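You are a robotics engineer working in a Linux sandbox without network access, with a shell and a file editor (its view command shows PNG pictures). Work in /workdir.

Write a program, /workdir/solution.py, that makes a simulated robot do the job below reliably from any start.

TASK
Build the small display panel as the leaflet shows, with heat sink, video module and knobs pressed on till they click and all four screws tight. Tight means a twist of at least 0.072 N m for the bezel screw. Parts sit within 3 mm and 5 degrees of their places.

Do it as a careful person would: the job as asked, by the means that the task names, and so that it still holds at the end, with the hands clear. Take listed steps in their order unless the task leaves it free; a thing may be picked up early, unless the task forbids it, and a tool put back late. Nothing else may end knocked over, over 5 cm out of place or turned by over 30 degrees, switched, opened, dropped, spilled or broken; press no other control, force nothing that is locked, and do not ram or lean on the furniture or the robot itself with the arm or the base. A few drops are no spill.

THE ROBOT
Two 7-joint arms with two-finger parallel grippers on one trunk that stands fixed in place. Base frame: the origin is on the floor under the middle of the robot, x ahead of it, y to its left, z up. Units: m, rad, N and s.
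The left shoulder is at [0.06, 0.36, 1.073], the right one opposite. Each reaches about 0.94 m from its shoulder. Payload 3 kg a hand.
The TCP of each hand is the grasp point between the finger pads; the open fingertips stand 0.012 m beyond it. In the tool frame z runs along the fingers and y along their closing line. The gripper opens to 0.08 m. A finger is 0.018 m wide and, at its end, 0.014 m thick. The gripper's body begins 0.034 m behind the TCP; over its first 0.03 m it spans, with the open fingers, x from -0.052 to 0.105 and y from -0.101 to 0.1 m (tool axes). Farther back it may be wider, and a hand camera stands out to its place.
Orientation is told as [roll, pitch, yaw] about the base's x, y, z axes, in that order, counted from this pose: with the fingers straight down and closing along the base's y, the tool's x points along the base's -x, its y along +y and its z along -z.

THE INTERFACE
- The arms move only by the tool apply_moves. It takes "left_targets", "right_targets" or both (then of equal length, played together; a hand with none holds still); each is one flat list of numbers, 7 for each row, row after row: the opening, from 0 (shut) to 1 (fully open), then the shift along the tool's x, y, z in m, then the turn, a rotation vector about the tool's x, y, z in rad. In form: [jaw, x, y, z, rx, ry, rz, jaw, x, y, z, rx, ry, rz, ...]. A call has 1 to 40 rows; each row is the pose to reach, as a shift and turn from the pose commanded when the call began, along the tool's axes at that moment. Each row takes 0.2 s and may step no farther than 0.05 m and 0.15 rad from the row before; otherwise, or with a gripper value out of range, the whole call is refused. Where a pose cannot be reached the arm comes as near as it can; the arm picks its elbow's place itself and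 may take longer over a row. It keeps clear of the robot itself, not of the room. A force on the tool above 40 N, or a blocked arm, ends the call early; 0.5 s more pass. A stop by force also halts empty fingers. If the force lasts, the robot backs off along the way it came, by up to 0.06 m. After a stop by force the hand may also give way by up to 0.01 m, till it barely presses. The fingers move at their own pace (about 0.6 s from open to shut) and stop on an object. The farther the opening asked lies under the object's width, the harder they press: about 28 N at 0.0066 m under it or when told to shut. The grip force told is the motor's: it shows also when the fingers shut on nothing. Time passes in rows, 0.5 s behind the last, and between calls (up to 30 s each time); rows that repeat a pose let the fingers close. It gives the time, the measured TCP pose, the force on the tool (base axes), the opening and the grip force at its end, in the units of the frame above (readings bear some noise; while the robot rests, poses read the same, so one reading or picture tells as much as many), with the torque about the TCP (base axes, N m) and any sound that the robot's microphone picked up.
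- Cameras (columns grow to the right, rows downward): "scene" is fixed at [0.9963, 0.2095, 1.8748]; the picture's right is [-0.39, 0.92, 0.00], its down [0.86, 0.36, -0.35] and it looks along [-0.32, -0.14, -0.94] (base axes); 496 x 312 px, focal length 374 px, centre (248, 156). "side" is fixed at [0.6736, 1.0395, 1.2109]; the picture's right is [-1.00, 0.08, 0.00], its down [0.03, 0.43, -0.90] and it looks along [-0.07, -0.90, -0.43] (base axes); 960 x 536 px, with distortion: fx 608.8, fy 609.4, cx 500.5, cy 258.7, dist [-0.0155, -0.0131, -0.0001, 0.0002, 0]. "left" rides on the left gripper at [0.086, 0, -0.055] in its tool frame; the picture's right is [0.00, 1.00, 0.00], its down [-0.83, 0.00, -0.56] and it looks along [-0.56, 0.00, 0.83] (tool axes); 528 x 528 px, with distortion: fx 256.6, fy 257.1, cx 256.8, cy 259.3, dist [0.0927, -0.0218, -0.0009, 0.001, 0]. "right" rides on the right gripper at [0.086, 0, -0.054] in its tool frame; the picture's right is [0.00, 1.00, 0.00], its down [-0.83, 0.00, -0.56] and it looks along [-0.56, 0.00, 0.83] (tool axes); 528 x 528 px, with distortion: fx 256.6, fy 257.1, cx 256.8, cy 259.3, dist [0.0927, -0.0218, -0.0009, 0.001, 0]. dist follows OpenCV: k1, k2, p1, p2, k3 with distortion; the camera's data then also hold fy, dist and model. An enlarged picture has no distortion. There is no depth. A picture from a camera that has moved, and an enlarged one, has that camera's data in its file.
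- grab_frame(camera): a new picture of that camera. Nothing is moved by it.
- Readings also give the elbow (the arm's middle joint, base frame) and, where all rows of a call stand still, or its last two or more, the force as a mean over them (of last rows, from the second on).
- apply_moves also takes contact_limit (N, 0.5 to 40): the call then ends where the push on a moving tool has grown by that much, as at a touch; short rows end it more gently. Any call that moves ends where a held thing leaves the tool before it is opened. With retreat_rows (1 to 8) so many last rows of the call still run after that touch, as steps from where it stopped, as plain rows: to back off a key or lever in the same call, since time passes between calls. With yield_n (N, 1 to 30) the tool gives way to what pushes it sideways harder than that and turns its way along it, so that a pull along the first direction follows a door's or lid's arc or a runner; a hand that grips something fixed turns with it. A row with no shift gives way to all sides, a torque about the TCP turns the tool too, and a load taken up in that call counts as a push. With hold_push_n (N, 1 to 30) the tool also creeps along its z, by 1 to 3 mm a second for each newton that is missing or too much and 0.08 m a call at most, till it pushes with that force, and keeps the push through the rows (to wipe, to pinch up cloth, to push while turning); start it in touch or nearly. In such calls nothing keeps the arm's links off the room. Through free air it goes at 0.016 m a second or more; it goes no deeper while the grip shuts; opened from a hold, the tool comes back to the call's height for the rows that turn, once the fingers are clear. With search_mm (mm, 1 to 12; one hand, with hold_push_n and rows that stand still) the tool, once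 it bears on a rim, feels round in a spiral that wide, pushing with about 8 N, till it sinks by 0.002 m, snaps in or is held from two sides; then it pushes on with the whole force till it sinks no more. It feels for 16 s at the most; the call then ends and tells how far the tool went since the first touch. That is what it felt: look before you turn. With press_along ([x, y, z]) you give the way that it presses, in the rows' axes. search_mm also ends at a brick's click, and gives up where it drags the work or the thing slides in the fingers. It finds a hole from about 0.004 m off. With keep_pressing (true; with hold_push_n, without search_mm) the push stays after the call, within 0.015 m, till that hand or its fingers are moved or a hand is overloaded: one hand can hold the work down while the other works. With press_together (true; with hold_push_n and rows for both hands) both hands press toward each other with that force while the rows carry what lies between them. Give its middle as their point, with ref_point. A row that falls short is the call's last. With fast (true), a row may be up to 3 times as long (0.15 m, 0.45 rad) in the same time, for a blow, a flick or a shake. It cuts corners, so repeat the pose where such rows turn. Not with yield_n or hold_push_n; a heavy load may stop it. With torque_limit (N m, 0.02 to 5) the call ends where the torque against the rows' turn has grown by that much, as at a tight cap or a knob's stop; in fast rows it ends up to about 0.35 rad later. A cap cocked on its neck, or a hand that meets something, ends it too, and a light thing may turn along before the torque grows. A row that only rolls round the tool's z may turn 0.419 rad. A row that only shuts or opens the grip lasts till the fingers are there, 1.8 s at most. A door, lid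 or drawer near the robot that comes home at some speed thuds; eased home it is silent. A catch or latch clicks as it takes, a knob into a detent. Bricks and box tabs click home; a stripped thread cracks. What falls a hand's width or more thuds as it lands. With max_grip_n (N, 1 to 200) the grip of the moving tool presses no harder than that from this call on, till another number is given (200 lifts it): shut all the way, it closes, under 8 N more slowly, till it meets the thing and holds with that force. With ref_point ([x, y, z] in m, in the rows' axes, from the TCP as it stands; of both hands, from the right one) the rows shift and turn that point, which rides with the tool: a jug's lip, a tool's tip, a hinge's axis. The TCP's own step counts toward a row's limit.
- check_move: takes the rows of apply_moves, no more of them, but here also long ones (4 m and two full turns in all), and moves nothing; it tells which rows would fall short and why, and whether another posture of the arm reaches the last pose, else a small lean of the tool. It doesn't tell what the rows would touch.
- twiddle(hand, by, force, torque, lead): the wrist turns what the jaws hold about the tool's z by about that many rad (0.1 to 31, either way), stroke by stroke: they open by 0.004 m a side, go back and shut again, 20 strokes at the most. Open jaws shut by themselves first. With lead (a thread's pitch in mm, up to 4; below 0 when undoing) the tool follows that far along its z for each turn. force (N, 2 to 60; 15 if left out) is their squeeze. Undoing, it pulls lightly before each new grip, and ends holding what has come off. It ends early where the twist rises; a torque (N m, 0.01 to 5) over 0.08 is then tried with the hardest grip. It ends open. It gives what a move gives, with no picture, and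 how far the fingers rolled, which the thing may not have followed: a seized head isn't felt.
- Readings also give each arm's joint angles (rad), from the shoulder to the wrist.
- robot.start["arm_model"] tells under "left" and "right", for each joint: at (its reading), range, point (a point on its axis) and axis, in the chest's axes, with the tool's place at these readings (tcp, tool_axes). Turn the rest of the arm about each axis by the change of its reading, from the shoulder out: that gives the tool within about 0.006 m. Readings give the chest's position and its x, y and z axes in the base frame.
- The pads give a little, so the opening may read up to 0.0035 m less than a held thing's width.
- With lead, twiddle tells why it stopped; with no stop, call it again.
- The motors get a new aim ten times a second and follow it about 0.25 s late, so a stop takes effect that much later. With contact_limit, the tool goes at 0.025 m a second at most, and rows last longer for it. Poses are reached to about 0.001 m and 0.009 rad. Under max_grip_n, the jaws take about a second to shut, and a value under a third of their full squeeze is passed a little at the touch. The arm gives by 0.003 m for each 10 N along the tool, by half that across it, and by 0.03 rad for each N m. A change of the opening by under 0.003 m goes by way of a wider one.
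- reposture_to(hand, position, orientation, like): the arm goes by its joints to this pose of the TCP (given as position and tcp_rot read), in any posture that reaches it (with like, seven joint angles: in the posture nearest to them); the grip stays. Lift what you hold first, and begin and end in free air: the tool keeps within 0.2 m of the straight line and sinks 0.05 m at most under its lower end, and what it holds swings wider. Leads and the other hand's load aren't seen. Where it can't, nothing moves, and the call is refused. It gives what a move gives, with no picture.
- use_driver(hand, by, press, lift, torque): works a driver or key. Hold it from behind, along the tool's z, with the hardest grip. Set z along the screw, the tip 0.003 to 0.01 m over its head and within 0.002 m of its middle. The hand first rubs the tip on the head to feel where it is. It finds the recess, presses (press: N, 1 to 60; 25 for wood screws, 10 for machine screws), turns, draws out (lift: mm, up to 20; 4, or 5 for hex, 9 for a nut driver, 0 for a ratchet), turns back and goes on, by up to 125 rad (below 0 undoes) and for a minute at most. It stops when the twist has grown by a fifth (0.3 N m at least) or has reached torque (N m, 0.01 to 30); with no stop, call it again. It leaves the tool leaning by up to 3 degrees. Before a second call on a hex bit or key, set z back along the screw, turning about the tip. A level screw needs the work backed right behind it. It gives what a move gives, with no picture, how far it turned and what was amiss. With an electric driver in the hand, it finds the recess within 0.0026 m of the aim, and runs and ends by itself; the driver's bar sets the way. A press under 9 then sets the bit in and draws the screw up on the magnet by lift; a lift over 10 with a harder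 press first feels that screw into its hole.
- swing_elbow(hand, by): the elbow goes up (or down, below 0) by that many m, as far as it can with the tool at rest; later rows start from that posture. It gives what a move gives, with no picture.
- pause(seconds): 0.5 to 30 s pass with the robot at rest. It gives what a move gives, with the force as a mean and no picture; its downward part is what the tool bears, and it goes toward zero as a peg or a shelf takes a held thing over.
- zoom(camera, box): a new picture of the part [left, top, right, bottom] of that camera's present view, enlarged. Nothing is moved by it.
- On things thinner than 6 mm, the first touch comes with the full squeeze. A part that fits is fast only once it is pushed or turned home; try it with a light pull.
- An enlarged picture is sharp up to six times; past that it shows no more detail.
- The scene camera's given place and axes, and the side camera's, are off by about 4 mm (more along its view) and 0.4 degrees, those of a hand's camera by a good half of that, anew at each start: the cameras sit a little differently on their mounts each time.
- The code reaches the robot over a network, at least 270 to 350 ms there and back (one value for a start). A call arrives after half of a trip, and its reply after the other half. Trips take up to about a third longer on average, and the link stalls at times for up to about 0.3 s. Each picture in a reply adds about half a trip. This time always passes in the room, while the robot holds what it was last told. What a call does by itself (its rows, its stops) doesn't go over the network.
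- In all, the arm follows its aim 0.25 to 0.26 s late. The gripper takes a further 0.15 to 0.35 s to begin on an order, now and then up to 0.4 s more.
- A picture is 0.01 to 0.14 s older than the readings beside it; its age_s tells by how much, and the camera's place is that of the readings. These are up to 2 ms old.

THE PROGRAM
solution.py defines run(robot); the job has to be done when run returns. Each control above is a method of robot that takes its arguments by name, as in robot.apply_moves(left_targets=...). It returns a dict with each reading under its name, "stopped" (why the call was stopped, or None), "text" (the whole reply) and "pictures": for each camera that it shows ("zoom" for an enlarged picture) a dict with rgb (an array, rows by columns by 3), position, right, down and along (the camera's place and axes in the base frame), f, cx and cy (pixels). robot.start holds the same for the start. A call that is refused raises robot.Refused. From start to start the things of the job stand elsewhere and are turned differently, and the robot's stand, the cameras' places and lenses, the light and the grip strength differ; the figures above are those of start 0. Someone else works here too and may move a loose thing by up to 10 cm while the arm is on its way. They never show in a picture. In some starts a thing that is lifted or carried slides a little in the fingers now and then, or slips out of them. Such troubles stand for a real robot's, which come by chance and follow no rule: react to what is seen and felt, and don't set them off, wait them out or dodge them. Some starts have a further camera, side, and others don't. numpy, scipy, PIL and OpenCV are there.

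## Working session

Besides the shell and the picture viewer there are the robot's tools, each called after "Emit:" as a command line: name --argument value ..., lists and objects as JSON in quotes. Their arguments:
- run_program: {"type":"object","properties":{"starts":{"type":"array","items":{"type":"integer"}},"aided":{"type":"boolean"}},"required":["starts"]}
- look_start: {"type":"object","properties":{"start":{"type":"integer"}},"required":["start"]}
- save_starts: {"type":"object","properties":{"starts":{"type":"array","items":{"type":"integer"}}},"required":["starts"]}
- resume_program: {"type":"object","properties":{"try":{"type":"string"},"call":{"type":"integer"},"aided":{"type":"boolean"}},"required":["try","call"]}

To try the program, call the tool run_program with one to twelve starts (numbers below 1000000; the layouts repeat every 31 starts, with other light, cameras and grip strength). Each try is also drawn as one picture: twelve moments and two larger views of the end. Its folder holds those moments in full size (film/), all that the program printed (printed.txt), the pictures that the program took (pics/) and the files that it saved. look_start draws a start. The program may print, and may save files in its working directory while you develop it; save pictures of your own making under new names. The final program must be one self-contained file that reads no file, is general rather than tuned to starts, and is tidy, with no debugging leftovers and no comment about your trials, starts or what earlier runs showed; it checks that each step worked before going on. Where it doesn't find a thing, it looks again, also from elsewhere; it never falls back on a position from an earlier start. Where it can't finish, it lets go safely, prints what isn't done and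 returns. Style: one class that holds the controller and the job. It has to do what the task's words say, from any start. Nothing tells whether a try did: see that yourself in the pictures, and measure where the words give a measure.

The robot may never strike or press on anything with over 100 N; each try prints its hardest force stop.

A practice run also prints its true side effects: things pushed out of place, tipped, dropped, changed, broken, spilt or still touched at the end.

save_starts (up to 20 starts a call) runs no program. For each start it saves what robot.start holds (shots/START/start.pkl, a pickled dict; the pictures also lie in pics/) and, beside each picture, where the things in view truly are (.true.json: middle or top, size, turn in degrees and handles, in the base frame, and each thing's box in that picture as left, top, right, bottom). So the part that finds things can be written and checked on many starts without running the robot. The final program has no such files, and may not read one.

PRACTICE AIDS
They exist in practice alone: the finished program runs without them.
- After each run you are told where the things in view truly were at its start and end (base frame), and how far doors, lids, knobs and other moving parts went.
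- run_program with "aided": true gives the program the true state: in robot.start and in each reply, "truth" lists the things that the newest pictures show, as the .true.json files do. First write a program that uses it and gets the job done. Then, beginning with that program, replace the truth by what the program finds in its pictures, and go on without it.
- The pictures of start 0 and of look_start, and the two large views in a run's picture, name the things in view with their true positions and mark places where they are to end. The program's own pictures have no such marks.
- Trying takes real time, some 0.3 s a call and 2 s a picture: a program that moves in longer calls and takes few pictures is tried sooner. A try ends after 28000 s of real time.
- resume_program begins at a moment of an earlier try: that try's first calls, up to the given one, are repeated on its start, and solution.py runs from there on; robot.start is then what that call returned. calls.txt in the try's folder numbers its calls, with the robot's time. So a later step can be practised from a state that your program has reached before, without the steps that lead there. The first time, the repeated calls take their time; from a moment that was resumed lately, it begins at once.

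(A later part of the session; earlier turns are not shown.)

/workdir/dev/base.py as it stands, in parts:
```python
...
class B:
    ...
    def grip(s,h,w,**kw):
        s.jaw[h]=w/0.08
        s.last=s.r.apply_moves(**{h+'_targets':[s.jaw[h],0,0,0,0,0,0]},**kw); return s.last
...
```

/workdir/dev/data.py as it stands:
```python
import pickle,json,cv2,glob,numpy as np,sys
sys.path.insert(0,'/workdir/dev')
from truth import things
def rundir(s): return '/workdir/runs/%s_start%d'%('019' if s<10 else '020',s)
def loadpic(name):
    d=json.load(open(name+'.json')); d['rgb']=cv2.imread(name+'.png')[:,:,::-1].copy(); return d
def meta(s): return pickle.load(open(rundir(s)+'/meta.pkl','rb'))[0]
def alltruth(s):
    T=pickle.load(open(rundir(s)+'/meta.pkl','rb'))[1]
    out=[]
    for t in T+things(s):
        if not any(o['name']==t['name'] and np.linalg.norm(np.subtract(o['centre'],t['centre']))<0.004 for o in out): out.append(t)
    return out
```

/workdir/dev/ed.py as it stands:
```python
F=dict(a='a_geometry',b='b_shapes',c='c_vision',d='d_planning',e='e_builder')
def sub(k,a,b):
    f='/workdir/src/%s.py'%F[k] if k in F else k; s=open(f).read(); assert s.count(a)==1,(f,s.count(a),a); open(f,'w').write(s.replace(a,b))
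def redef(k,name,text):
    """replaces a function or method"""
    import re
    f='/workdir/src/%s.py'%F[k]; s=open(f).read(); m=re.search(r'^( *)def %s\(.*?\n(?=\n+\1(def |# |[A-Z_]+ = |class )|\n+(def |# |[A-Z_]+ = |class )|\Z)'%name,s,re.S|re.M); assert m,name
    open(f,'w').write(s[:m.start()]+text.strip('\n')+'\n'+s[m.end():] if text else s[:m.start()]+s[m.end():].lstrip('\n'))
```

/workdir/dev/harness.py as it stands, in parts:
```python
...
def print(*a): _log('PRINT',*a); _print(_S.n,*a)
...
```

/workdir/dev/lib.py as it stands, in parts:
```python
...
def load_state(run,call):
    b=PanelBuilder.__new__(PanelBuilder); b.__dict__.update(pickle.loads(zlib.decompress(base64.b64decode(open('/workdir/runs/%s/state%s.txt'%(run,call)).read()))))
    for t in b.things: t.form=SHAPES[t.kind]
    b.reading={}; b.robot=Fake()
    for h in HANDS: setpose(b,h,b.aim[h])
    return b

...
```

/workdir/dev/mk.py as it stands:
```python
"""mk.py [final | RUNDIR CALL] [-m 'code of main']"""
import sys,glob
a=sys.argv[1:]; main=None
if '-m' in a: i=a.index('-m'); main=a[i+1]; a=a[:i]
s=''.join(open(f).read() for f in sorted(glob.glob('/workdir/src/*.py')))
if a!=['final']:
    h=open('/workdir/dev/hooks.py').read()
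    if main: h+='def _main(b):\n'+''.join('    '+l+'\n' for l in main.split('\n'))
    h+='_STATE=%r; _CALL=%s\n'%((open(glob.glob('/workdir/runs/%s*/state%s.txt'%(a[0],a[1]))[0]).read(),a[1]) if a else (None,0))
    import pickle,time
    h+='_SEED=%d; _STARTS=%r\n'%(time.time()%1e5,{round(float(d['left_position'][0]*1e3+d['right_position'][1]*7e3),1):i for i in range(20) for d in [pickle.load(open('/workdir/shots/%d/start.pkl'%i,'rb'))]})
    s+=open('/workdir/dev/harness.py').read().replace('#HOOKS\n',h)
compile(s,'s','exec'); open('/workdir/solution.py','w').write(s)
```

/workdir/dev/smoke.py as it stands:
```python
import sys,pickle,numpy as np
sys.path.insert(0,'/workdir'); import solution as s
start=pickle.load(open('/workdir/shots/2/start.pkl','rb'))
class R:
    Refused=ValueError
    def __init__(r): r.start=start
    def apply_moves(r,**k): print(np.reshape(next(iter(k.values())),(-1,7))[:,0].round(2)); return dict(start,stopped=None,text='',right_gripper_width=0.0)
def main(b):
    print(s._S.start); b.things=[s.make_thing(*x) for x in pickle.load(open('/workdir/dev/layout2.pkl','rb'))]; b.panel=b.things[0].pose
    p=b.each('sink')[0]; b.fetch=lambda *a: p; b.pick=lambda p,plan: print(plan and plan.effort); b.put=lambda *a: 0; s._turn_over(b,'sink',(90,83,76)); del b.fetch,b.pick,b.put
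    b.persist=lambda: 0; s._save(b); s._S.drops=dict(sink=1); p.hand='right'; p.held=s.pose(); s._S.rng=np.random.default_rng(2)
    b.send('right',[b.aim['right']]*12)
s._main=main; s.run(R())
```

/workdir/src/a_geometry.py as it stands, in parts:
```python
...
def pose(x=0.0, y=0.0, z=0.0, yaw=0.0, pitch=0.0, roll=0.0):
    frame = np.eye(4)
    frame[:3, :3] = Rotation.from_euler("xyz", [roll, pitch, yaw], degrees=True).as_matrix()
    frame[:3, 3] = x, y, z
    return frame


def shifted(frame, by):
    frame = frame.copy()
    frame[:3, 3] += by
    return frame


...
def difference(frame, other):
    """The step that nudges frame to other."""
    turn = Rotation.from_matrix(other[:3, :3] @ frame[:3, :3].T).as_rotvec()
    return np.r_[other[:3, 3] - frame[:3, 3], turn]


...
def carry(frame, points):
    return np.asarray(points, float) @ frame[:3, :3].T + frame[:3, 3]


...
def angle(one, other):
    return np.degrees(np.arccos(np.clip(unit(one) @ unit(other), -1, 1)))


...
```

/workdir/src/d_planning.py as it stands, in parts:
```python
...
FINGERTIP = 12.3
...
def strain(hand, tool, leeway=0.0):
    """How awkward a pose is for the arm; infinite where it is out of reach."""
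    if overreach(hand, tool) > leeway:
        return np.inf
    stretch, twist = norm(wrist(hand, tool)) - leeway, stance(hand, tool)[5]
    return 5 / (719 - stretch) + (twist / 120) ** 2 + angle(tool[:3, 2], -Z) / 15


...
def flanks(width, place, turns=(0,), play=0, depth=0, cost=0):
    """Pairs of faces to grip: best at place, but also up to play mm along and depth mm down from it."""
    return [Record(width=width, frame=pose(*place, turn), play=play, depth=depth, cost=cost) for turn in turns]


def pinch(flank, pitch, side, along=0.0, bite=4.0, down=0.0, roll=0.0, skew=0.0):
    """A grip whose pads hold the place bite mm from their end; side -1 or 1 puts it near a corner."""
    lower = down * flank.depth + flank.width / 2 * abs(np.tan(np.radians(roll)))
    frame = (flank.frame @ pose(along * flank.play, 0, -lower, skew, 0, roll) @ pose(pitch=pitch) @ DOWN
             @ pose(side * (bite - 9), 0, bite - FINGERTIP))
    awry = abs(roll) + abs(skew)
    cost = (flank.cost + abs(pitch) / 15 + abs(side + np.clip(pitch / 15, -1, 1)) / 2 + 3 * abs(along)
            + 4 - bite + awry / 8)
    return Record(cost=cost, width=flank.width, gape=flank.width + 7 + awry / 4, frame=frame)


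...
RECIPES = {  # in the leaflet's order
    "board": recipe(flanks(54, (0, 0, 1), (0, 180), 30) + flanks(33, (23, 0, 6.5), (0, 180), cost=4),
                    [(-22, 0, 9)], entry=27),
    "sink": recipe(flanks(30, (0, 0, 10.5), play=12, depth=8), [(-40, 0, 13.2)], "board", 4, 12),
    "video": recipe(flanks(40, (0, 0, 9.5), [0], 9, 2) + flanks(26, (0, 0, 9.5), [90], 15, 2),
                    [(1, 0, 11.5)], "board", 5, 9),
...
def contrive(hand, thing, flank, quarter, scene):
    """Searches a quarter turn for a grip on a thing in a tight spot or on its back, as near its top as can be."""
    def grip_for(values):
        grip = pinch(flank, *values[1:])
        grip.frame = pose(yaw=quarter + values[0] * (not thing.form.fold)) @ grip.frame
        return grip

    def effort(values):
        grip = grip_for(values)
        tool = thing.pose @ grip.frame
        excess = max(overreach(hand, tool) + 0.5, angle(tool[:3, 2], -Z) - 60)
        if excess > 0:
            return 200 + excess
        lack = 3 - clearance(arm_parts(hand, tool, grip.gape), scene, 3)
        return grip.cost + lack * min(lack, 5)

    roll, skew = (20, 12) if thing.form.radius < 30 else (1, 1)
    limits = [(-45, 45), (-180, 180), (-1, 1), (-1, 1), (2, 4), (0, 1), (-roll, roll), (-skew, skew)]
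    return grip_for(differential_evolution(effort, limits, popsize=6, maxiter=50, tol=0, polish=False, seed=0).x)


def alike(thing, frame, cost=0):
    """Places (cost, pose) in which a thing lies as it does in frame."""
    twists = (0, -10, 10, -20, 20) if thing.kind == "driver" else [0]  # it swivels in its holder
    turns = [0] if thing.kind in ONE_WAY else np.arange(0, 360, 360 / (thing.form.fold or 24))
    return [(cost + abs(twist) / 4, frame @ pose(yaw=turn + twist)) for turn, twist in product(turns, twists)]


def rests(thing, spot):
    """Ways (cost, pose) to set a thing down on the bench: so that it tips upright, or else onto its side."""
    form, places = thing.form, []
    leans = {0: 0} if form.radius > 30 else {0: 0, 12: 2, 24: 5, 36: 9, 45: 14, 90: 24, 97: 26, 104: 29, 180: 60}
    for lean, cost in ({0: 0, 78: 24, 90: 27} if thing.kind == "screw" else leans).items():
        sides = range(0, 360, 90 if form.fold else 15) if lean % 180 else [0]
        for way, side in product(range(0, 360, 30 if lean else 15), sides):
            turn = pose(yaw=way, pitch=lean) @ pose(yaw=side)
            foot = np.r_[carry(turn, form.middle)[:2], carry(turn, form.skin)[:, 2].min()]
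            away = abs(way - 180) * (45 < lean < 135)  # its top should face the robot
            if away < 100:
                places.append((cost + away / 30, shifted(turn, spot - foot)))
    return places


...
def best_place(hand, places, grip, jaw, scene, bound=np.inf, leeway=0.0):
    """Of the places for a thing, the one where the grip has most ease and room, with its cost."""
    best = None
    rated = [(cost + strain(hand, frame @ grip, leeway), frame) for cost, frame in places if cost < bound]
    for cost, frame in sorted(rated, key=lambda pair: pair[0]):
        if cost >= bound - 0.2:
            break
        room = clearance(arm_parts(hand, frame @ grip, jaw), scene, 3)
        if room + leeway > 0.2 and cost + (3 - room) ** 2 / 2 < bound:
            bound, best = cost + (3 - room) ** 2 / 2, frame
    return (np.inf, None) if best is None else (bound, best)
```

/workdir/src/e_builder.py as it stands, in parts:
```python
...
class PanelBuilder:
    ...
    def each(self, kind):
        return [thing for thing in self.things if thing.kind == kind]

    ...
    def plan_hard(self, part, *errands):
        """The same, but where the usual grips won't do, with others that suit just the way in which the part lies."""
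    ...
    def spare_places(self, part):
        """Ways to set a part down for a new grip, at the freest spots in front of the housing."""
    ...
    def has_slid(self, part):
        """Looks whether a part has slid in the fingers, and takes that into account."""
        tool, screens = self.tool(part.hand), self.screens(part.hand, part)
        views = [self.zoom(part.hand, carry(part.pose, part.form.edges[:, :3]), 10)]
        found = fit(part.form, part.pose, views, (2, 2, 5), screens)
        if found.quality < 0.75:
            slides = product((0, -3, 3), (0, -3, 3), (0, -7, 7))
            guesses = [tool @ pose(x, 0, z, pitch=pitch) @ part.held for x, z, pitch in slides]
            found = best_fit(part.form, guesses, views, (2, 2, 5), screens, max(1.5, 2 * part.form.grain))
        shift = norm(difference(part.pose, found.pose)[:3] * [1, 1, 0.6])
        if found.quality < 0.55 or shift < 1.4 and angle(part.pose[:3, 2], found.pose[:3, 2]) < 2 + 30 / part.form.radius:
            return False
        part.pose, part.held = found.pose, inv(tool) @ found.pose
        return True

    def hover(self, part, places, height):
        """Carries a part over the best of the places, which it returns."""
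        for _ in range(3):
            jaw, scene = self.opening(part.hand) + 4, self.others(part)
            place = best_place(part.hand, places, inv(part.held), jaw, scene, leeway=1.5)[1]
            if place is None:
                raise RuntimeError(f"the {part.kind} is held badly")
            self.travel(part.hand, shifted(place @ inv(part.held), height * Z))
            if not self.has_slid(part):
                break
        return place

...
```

View /workdir/pics/m.png

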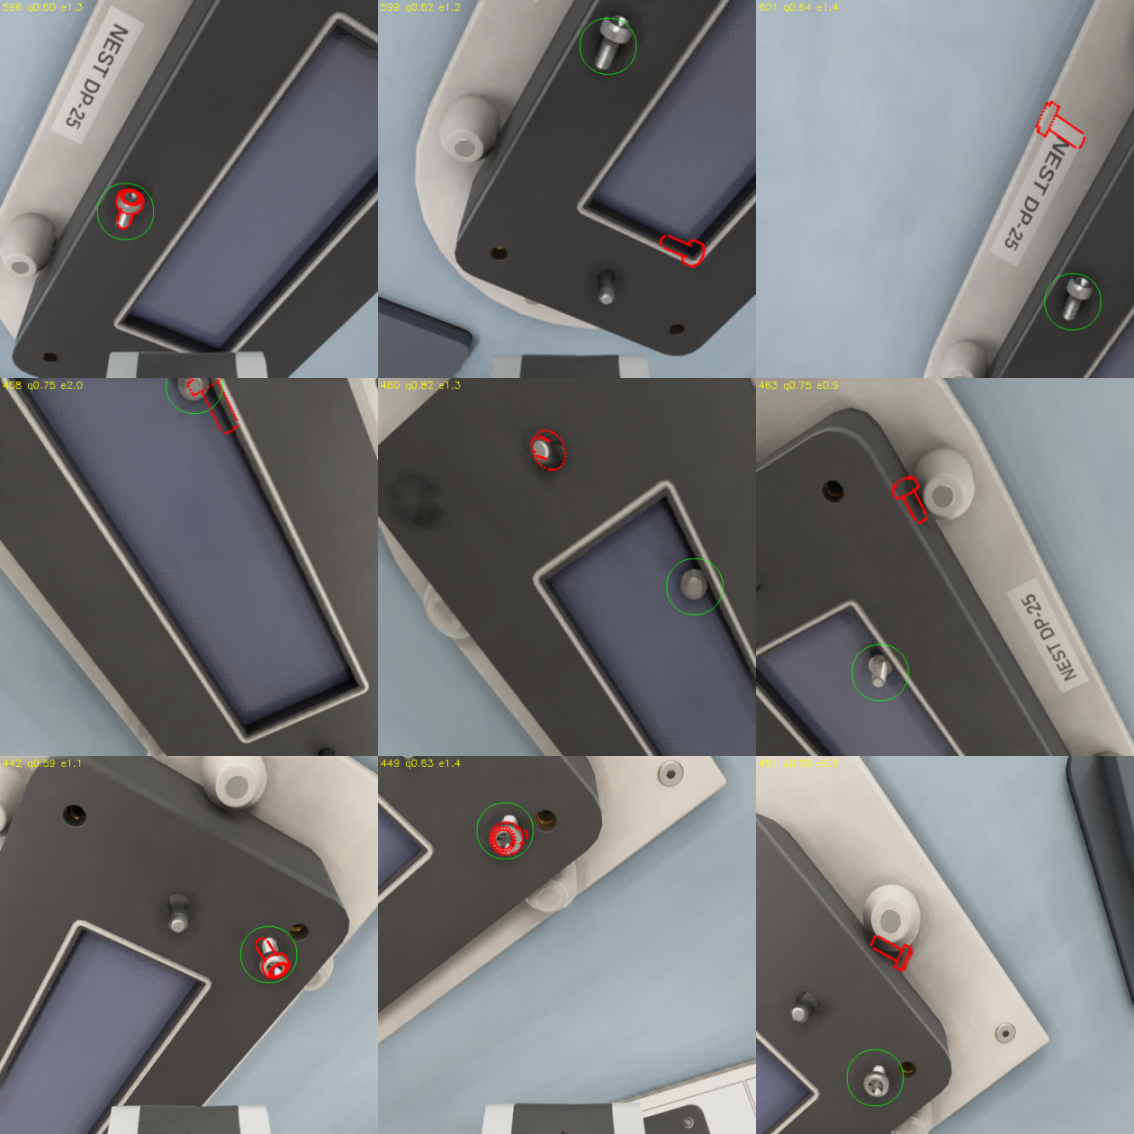

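```bash
cd /workdir/dev; grep -h "plan board" ../runs/035_*/log.txt | grep -v w54 | head; python3 - <<'EOF'
from ed import *
sub('d','''flanks(33, (23, 0, 6.5), (0, 180), cost=4),
                    [(-22, 0, 9)], entry=27),''','''flanks(33, (23, 0, 6.5), (0, 180), cost=4)
                    + flanks(13, (23, 0, 6.5), (90, 270), 9, cost=8), [(-22, 0, 9)], entry=27),''')
sub('d','''    leans = {0: 0} if form.radius > 30 else {0: 0, 12: 2, 24: 5, 36: 9, 45: 14, 90: 24, 97: 26, 104: 29, 180: 60}
''','''    leans = {0: 0, 12: 2, 24: 5, 36: 9, 45: 14, 90: 24, 97: 26, 104: 29, 180: 60}
    if form.radius > 30:  # the fingertips reach below a flat part
        leans, spot = {0: 0}, spot + 4 * Z
''')
sub('e','''        shift = norm(difference(part.pose, found.pose)[:3] * [1, 1, 0.6])
        if found.quality < 0.55 or shift < 1.4 and angle(part.pose[:3, 2], found.pose[:3, 2]) < 2 + 30 / part.form.radius:
            return False
        part.pose, part.held = found.pose, inv(tool) @ found.pose
        return True
''','''        held = inv(tool) @ found.pose
        pads = carry(inv(part.held), (FINGERTIP - 4) * Z)
        held = shifted(held, -carry(held, pads)[1] * Y)  # it stays midway between the fingers
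        shift = norm(difference(part.pose, tool @ held)[:3] * [1, 1, 0.6])
        if found.quality < 0.55 or shift < 1.4 and angle(part.held[:3, 2], held[:3, 2]) < 2 + 30 / part.form.radius:
            return False
        part.pose, part.held = tool @ held, held
        return True
''')
EOF
cat > t13.py <<'EOF'
from lib import *
import time
for run,call in (('035_start2',112),('035_start3',110)):
    b=load_state(run,call); p=b.each('board')[0]; t=time.time()
    for places in (alike(p,b.panel@RECIPES['board'].seats[0]), b.spare_places(p)):
        r=b.plan_hard(p,places); print(run,r and (r.hand,r.grip.width,r.effort),time.time()-t)
EOF
python3 t13.py; grep -h "has_slid.* True" ../runs/03[1-5]_*/log.txt | cut -c10-140 | head -50
```

```text
 111  181 plan board left w33 cost 6.0 grip 0 pick [ -9.    0.5 -46.8] 
 114  198 plan board left w33 cost 8.5 grip 5 pick [ -5.    0.7 -13.5] 
035_start2 None 31.05283260345459
035_start2 None 57.58067965507507
035_start3 None 29.343390703201294
035_start3 ('left', 54, np.float64(6.495222303691243)) 59.75244450569153
 has_slid board True q0.94 e6.8 [-0.13 0.01 -0.51|-3.1 -0.7 -0.4] T-err [-0.  -1.3 -0.6] tilt 3 foot 802 at [  0.  -0. -13.] 
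 has_slid driver True q0.97 e4.6 [0.22 2.11 -0.74|-0.5 0.4 0.4] T-err [  0.3   0.3 -42.7] tilt 1 foot 904 at [ 25. -32. -25.] 
 has_slid driver True q0.94 e4.3 [1.40 -1.40 -1.26|0.1 0.6 -0.4] T-err [  0.7   0.1 -43. ] tilt 0 foot 904 at [ 23. -33. -25.] 
 has_slid driver True q0.95 e4.4 [0.89 -0.11 -1.13|0.6 0.2 0.8] T-err [  0.9   0.3 -42.5] tilt 0 foot 903 at [ 33. -24. -25.] 
 has_slid sink True q0.92 e6.3 [-0.78 -1.43 0.27|0.0 0.3 -0.1] T-err [-0.6 -0.1  0. ] tilt 0 foot 785 at [  0.  -0. -23.] 
 has_slid driver True q0.95 e4.3 [1.59 -0.02 -2.24|0.4 0.8 0.4] T-err [ -0.4  -0.4 -43.5] tilt 0 foot 904 at [ 27. -29. -25.] 
 has_slid driver True q0.96 e4.5 [0.76 0.82 -1.24|0.2 0.4 0.6] T-err [ -0.7  -0.  -43.9] tilt 1 foot 905 at [ 35. -22. -24.] 
 has_slid screw True q0.83 e4.2 [1.65 1.36 -0.84|-3.8 0.1 21.0] T-err [ 0.2  1.3 -0.5] tilt 4 foot 815 at [ 0.  0. -6.] 
 has_slid screw True q0.81 e4.1 [-0.97 0.88 1.07|-2.0 -0.1 1.0] T-err [-0.6  1.3 -0.8] tilt 3 foot 811 at [ 0. -0. -6.] 
 has_slid driver True q0.96 e4.4 [-0.02 1.15 -1.34|0.2 0.3 0.5] T-err [ -1.1  -0.3 -42.8] tilt 0 foot 904 at [ 34. -29. -25.] 
 has_slid driver True q0.96 e4.5 [2.08 -0.73 -1.70|-0.1 0.8 -0.2] T-err [ -0.4  -0.3 -42.5] tilt 0 foot 900 at [ 30. -34. -45.] 
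 has_slid driver True q0.97 e3.8 [1.94 -0.11 -1.70|0.6 0.6 0.4] T-err [  7.8   5.5 -41.3] tilt 13 foot 893 at [ 37. -47. -45.] 
 has_slid knob True q0.87 e3.9 [0.95 0.06 -1.58|-1.1 -1.0 -4.8] T-err [-1.  -1.2 -0.5] tilt 0 foot 829 at [ 11. -11. -29.] 
 has_slid screw True q0.95 e5.3 [-0.15 -1.76 0.43|2.4 0.1 -6.8] T-err [ 0.6 -0.5  0.2] tilt 3 foot 813 at [-0. -0.  2.] 
 has_slid screw True q0.80 e2.7 [-2.20 -0.83 -1.99|-4.6 14.9 -0.5] T-err [-3.   0.8 -1.5] tilt 82 foot 751 at [   0.   -5. -109.] 
 has_slid screw True q0.83 e2.7 [-2.34 0.09 -1.69|1.9 14.7 0.1] T-err [-5.   0.9 -1.5] tilt 80 foot 752 at [   5.   -2. -110.] 
 has_slid screw True q0.73 e2.5 [-5.62 0.58 5.22|0.5 5.3 -0.5] T-err [ 3.9 -1.1 -6. ] tilt 64 foot 748 at [ 0. 16. 59.] 
 has_slid screw True q0.67 e1.9 [-1.00 0.80 2.04|1.6 5.1 -4.3] T-err [ 5.6 -0.7 -6.7] tilt 69 foot 755 at [-0. 11. 58.] 
 has_slid screw True q0.72 e2.2 [4.97 0.14 -2.33|2.3 10.6 0.4] T-err [ 2.3  0.4 -2.1] tilt 74 foot 756 at [ 1.  6. 54.] 
 has_slid driver True q0.95 e4.3 [-0.54 -1.63 -0.12|0.4 0.1 0.0] T-err [  0.6   0.4 -42.7] tilt 0 foot 904 at [ 30. -27. -25.] 
 has_slid driver True q0.92 e4.0 [2.12 1.26 -2.07|-0.6 0.7 -0.1] T-err [  1.2  -0.  -43.6] tilt 0 foot 903 at [ 35. -19. -25.] 
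 has_slid driver True q0.91 e3.9 [1.24 0.60 -2.19|0.6 0.5 1.0] T-err [  0.7  -0.6 -42.7] tilt 1 foot 904 at [ 25. -33. -45.] 
 has_slid driver True q0.89 e3.8 [1.71 -1.03 -0.82|-0.0 0.7 -0.4] T-err [  1.   -1.3 -43.1] tilt 1 foot 910 at [ 10. -40. -43.] 
 has_slid knob True q0.89 e3.8 [1.28 -1.13 -0.80|0.3 -0.0 -13.6] T-err [ 0.4 -0.1 -1.3] tilt 1 foot 830 at [-0. -0.  2.] 
 has_slid knob True q0.92 e4.1 [2.26 -0.46 -2.00|-4.0 -2.3 -7.0] T-err [-2.1 -2.3  0.1] tilt 0 foot 830 at [ 21. -22. -39.] 
 has_slid board True q0.91 e6.5 [-0.70 -0.80 -0.61|2.9 -0.5 -0.3] T-err [-1.1 -0.1 -0.5] tilt 3 foot 804 at [  0.   0. -18.] 
 has_slid sink True q0.79 e4.8 [-3.78 0.31 3.12|0.2 0.1 -0.0] T-err [-0.2  4.9 -0.3] tilt 0 foot 783 at [-0. -0. 16.] 
 has_slid sink True q0.93 e6.5 [-1.44 -0.52 -0.68|-0.3 -0.3 0.1] T-err [-0.7 -1.1 -0.6] tilt 1 foot 786 at [ -1.  -0. -19.] 
 has_slid bezel True q0.92 e6.2 [-1.36 -1.20 -0.38|-0.5 -0.0 -0.0] T-err [-0.9 -1.7  0.2] tilt 1 foot 828 at [ -0.  -0. -13.] 
 has_slid driver True q0.96 e4.5 [1.00 1.11 -1.26|-0.3 0.1 0.0] T-err [ -0.    0.1 -44. ] tilt 0 foot 904 at [ 33. -23. -25.] 
 has_slid driver True q0.96 e4.5 [1.55 -0.79 -1.29|-0.4 0.6 -0.8] T-err [  0.    0.2 -43.8] tilt 0 foot 905 at [ 32. -25. -25.] 
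 has_slid sink True q0.80 e4.9 [-1.22 -0.84 0.76|0.6 0.6 2.0] T-err [ 0.4  1.1 -0.3] tilt 1 foot 754 at [21. -6. -6.] 
 has_slid driver True q0.95 e4.4 [0.22 0.07 -2.01|-0.9 0.6 -0.9] T-err [  0.2   0.6 -43.6] tilt 0 foot 905 at [ 36. -28. -25.] 
 has_slid driver True q0.91 e3.9 [1.65 0.32 -0.52|-0.2 0.5 0.0] T-err [  0.8  -0.1 -44.5] tilt 0 foot 909 at [ 25. -39. -15.] 
 has_slid knob True q0.87 e3.9 [1.11 -0.08 -1.76|-1.4 -0.3 -7.6] T-err [-0.3 -0.5 -1.1] tilt 1 foot 831 at [  4.  -3. -33.] 
 has_slid sink True q0.90 e6.2 [0.75 -0.38 2.97|-0.4 1.7 0.2] T-err [-0.3 -0.1 -1. ] tilt 2 foot 782 at [ -0.  -0. -23.] 
 has_slid sink True q0.75 e4.4 [2.18 0.26 -1.85|-3.0 1.9 -4.4] T-err [ 0.7  1.9 -0.8] tilt 2 foot 753 at [ 23.  -8. -20.] 
 has_slid sink True q0.92 e6.4 [-1.04 0.96 0.33|0.0 -0.1 -0.3] T-err [ 0.7 -0.6 -0.3] tilt 0 foot 785 at [ -0.  -0. -27.] 
 has_slid screw True q0.88 e4.7 [-0.06 1.67 0.48|-4.9 0.1 -0.2] T-err [ 0.7  0.7 -0.6] tilt 5 foot 814 at [ 0.  0. -3.] 
 has_slid driver True q0.96 e4.5 [0.19 1.44 -1.05|-0.6 0.4 -0.0] T-err [  0.4   0.8 -43.4] tilt 0 foot 903 at [ 33. -31. -25.] 
 has_slid driver True q0.93 e4.2 [0.84 -0.85 -0.76|0.8 0.4 0.6] T-err [  1.1   0.8 -43.1] tilt 0 foot 902 at [ 40. -23. -25.] 
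 has_slid driver True q0.96 e4.5 [1.94 0.26 -1.59|0.2 0.6 0.2] T-err [  0.2   0.1 -43.5] tilt 0 foot 903 at [ 28. -36. -44.] 
 has_slid driver True q0.95 e4.4 [1.11 -0.39 -0.96|-1.0 0.4 -1.0] T-err [  0.5   0.2 -43. ] tilt 0 foot 908 at [ -5. -46. -61.] 
 has_slid speaker True q0.86 e4.2 [1.15 0.09 -1.48|-0.9 -1.3 -8.8] T-err [ 0.   1.1 -0.6] tilt 1 foot 779 at [-5. -1. -7.] 
 has_slid speaker True q0.82 e4.0 [-1.51 0.04 0.86|-0.4 -0.7 -5.8] T-err [-0.1 -0.9 -2.3] tilt 0 foot 780 at [ -4.   0. -15.] 
 has_slid speaker True q0.88 e4.5 [1.68 0.25 -0.33|-0.4 0.7 -9.7] T-err [ 0.2  0.1 -1. ] tilt 1 foot 780 at [-3. -0. -6.] 
 has_slid screw True q0.84 e4.4 [1.13 0.50 -1.10|-1.1 -0.4 -5.8] T-err [ 0.2  1.3 -0.9] tilt 1 foot 816 at [ 0. -0. -4.] 
 has_slid screw True q0.94 e5.2 [2.45 0.31 -1.81|-0.9 -0.2 -9.3] T-err [-0.  -1.4 -1. ] tilt 1 foot 815 at [0. 0. 3.] 
 has_slid screw True q0.85 e4.5 [1.68 0.53 -2.46|-5.5 0.2 -5.0] T-err [-2.  -0.9 -0.4] tilt 4 foot 816 at [ 10. -17. -39.] 
 has_slid driver True q0.92 e4.1 [1.66 0.48 0.12|0.8 0.1 0.9] T-err [ -1.1   0.  -44.7] tilt 0 foot 901 at [ 32. -31. -25.] 
```

```bash
cd /workdir/dev; python3 - <<'EOF'
from ed import *
sub('e','''        held = inv(tool) @ found.pose
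        pads = carry(inv(part.held), (FINGERTIP - 4) * Z)
        held = shifted(held, -carry(held, pads)[1] * Y)  # it stays midway between the fingers
        shift = norm(difference(part.pose, tool @ held)[:3] * [1, 1, 0.6])
        if found.quality < 0.55 or shift < 1.4 and angle(part.held[:3, 2], held[:3, 2]) < 2 + 30 / part.form.radius:
            return False
        part.pose, part.held = tool @ held, held
        return True
''','''        shift, turn = difference(part.pose, found.pose)[:3], angle(part.pose[:3, 2], found.pose[:3, 2])
        if found.quality < 0.55 or norm(shift * [1, 1, 0.6]) < 1.4 and turn < 2 + 30 / part.form.radius:
            return False
        part.pose, part.held = found.pose, inv(tool) @ found.pose
        return True
''')
sub('e','''scene, leeway=1.5)[1]''','''scene, leeway=3)[1]''')
sub('d','''down=0.0, roll=0.0, skew=0.0):''','''down=0.0, roll=0.0, skew=0.0, slack=7.0):''')
sub('d','''            + 4 - bite + awry / 8)
    return Record(cost=cost, width=flank.width, gape=flank.width + 7 + awry / 4, frame=frame)''','''            + (4 - bite) + (7 - slack) + awry / 8)
    return Record(cost=cost, width=flank.width, gape=flank.width + slack + awry / 4, frame=frame)''')
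sub('d','''(0, 1), (-roll, roll), (-skew, skew)]''','''(0, 1), (-roll, roll), (-skew, skew), (4, 7)]''')
EOF
python3 t13.py; python3 mk.py; cd /tmp/smoke && python3 /workdir/dev/smoke.py | tail -3
```

```text
035_start2 None 31.478585481643677
035_start2 ('left', 13, np.float64(12.520335837569775)) 64.1046781539917
035_start3 None 41.57677507400513
035_start3 ('left', 54, np.float64(6.428061753276873)) 79.07365608215332
RuntimeError: the sink slipped out of the fingers

1 END pictures 0 real 5 cpu 5
```

```bash
cd /workdir/dev; python3 - <<'EOF'
from ed import *
sub('d','''strain(hand, frame @ grip, leeway), frame)''','''strain(hand, frame @ grip, leeway / 2), frame)''')
EOF
python3 mk.py
```

```text
(no output)
```

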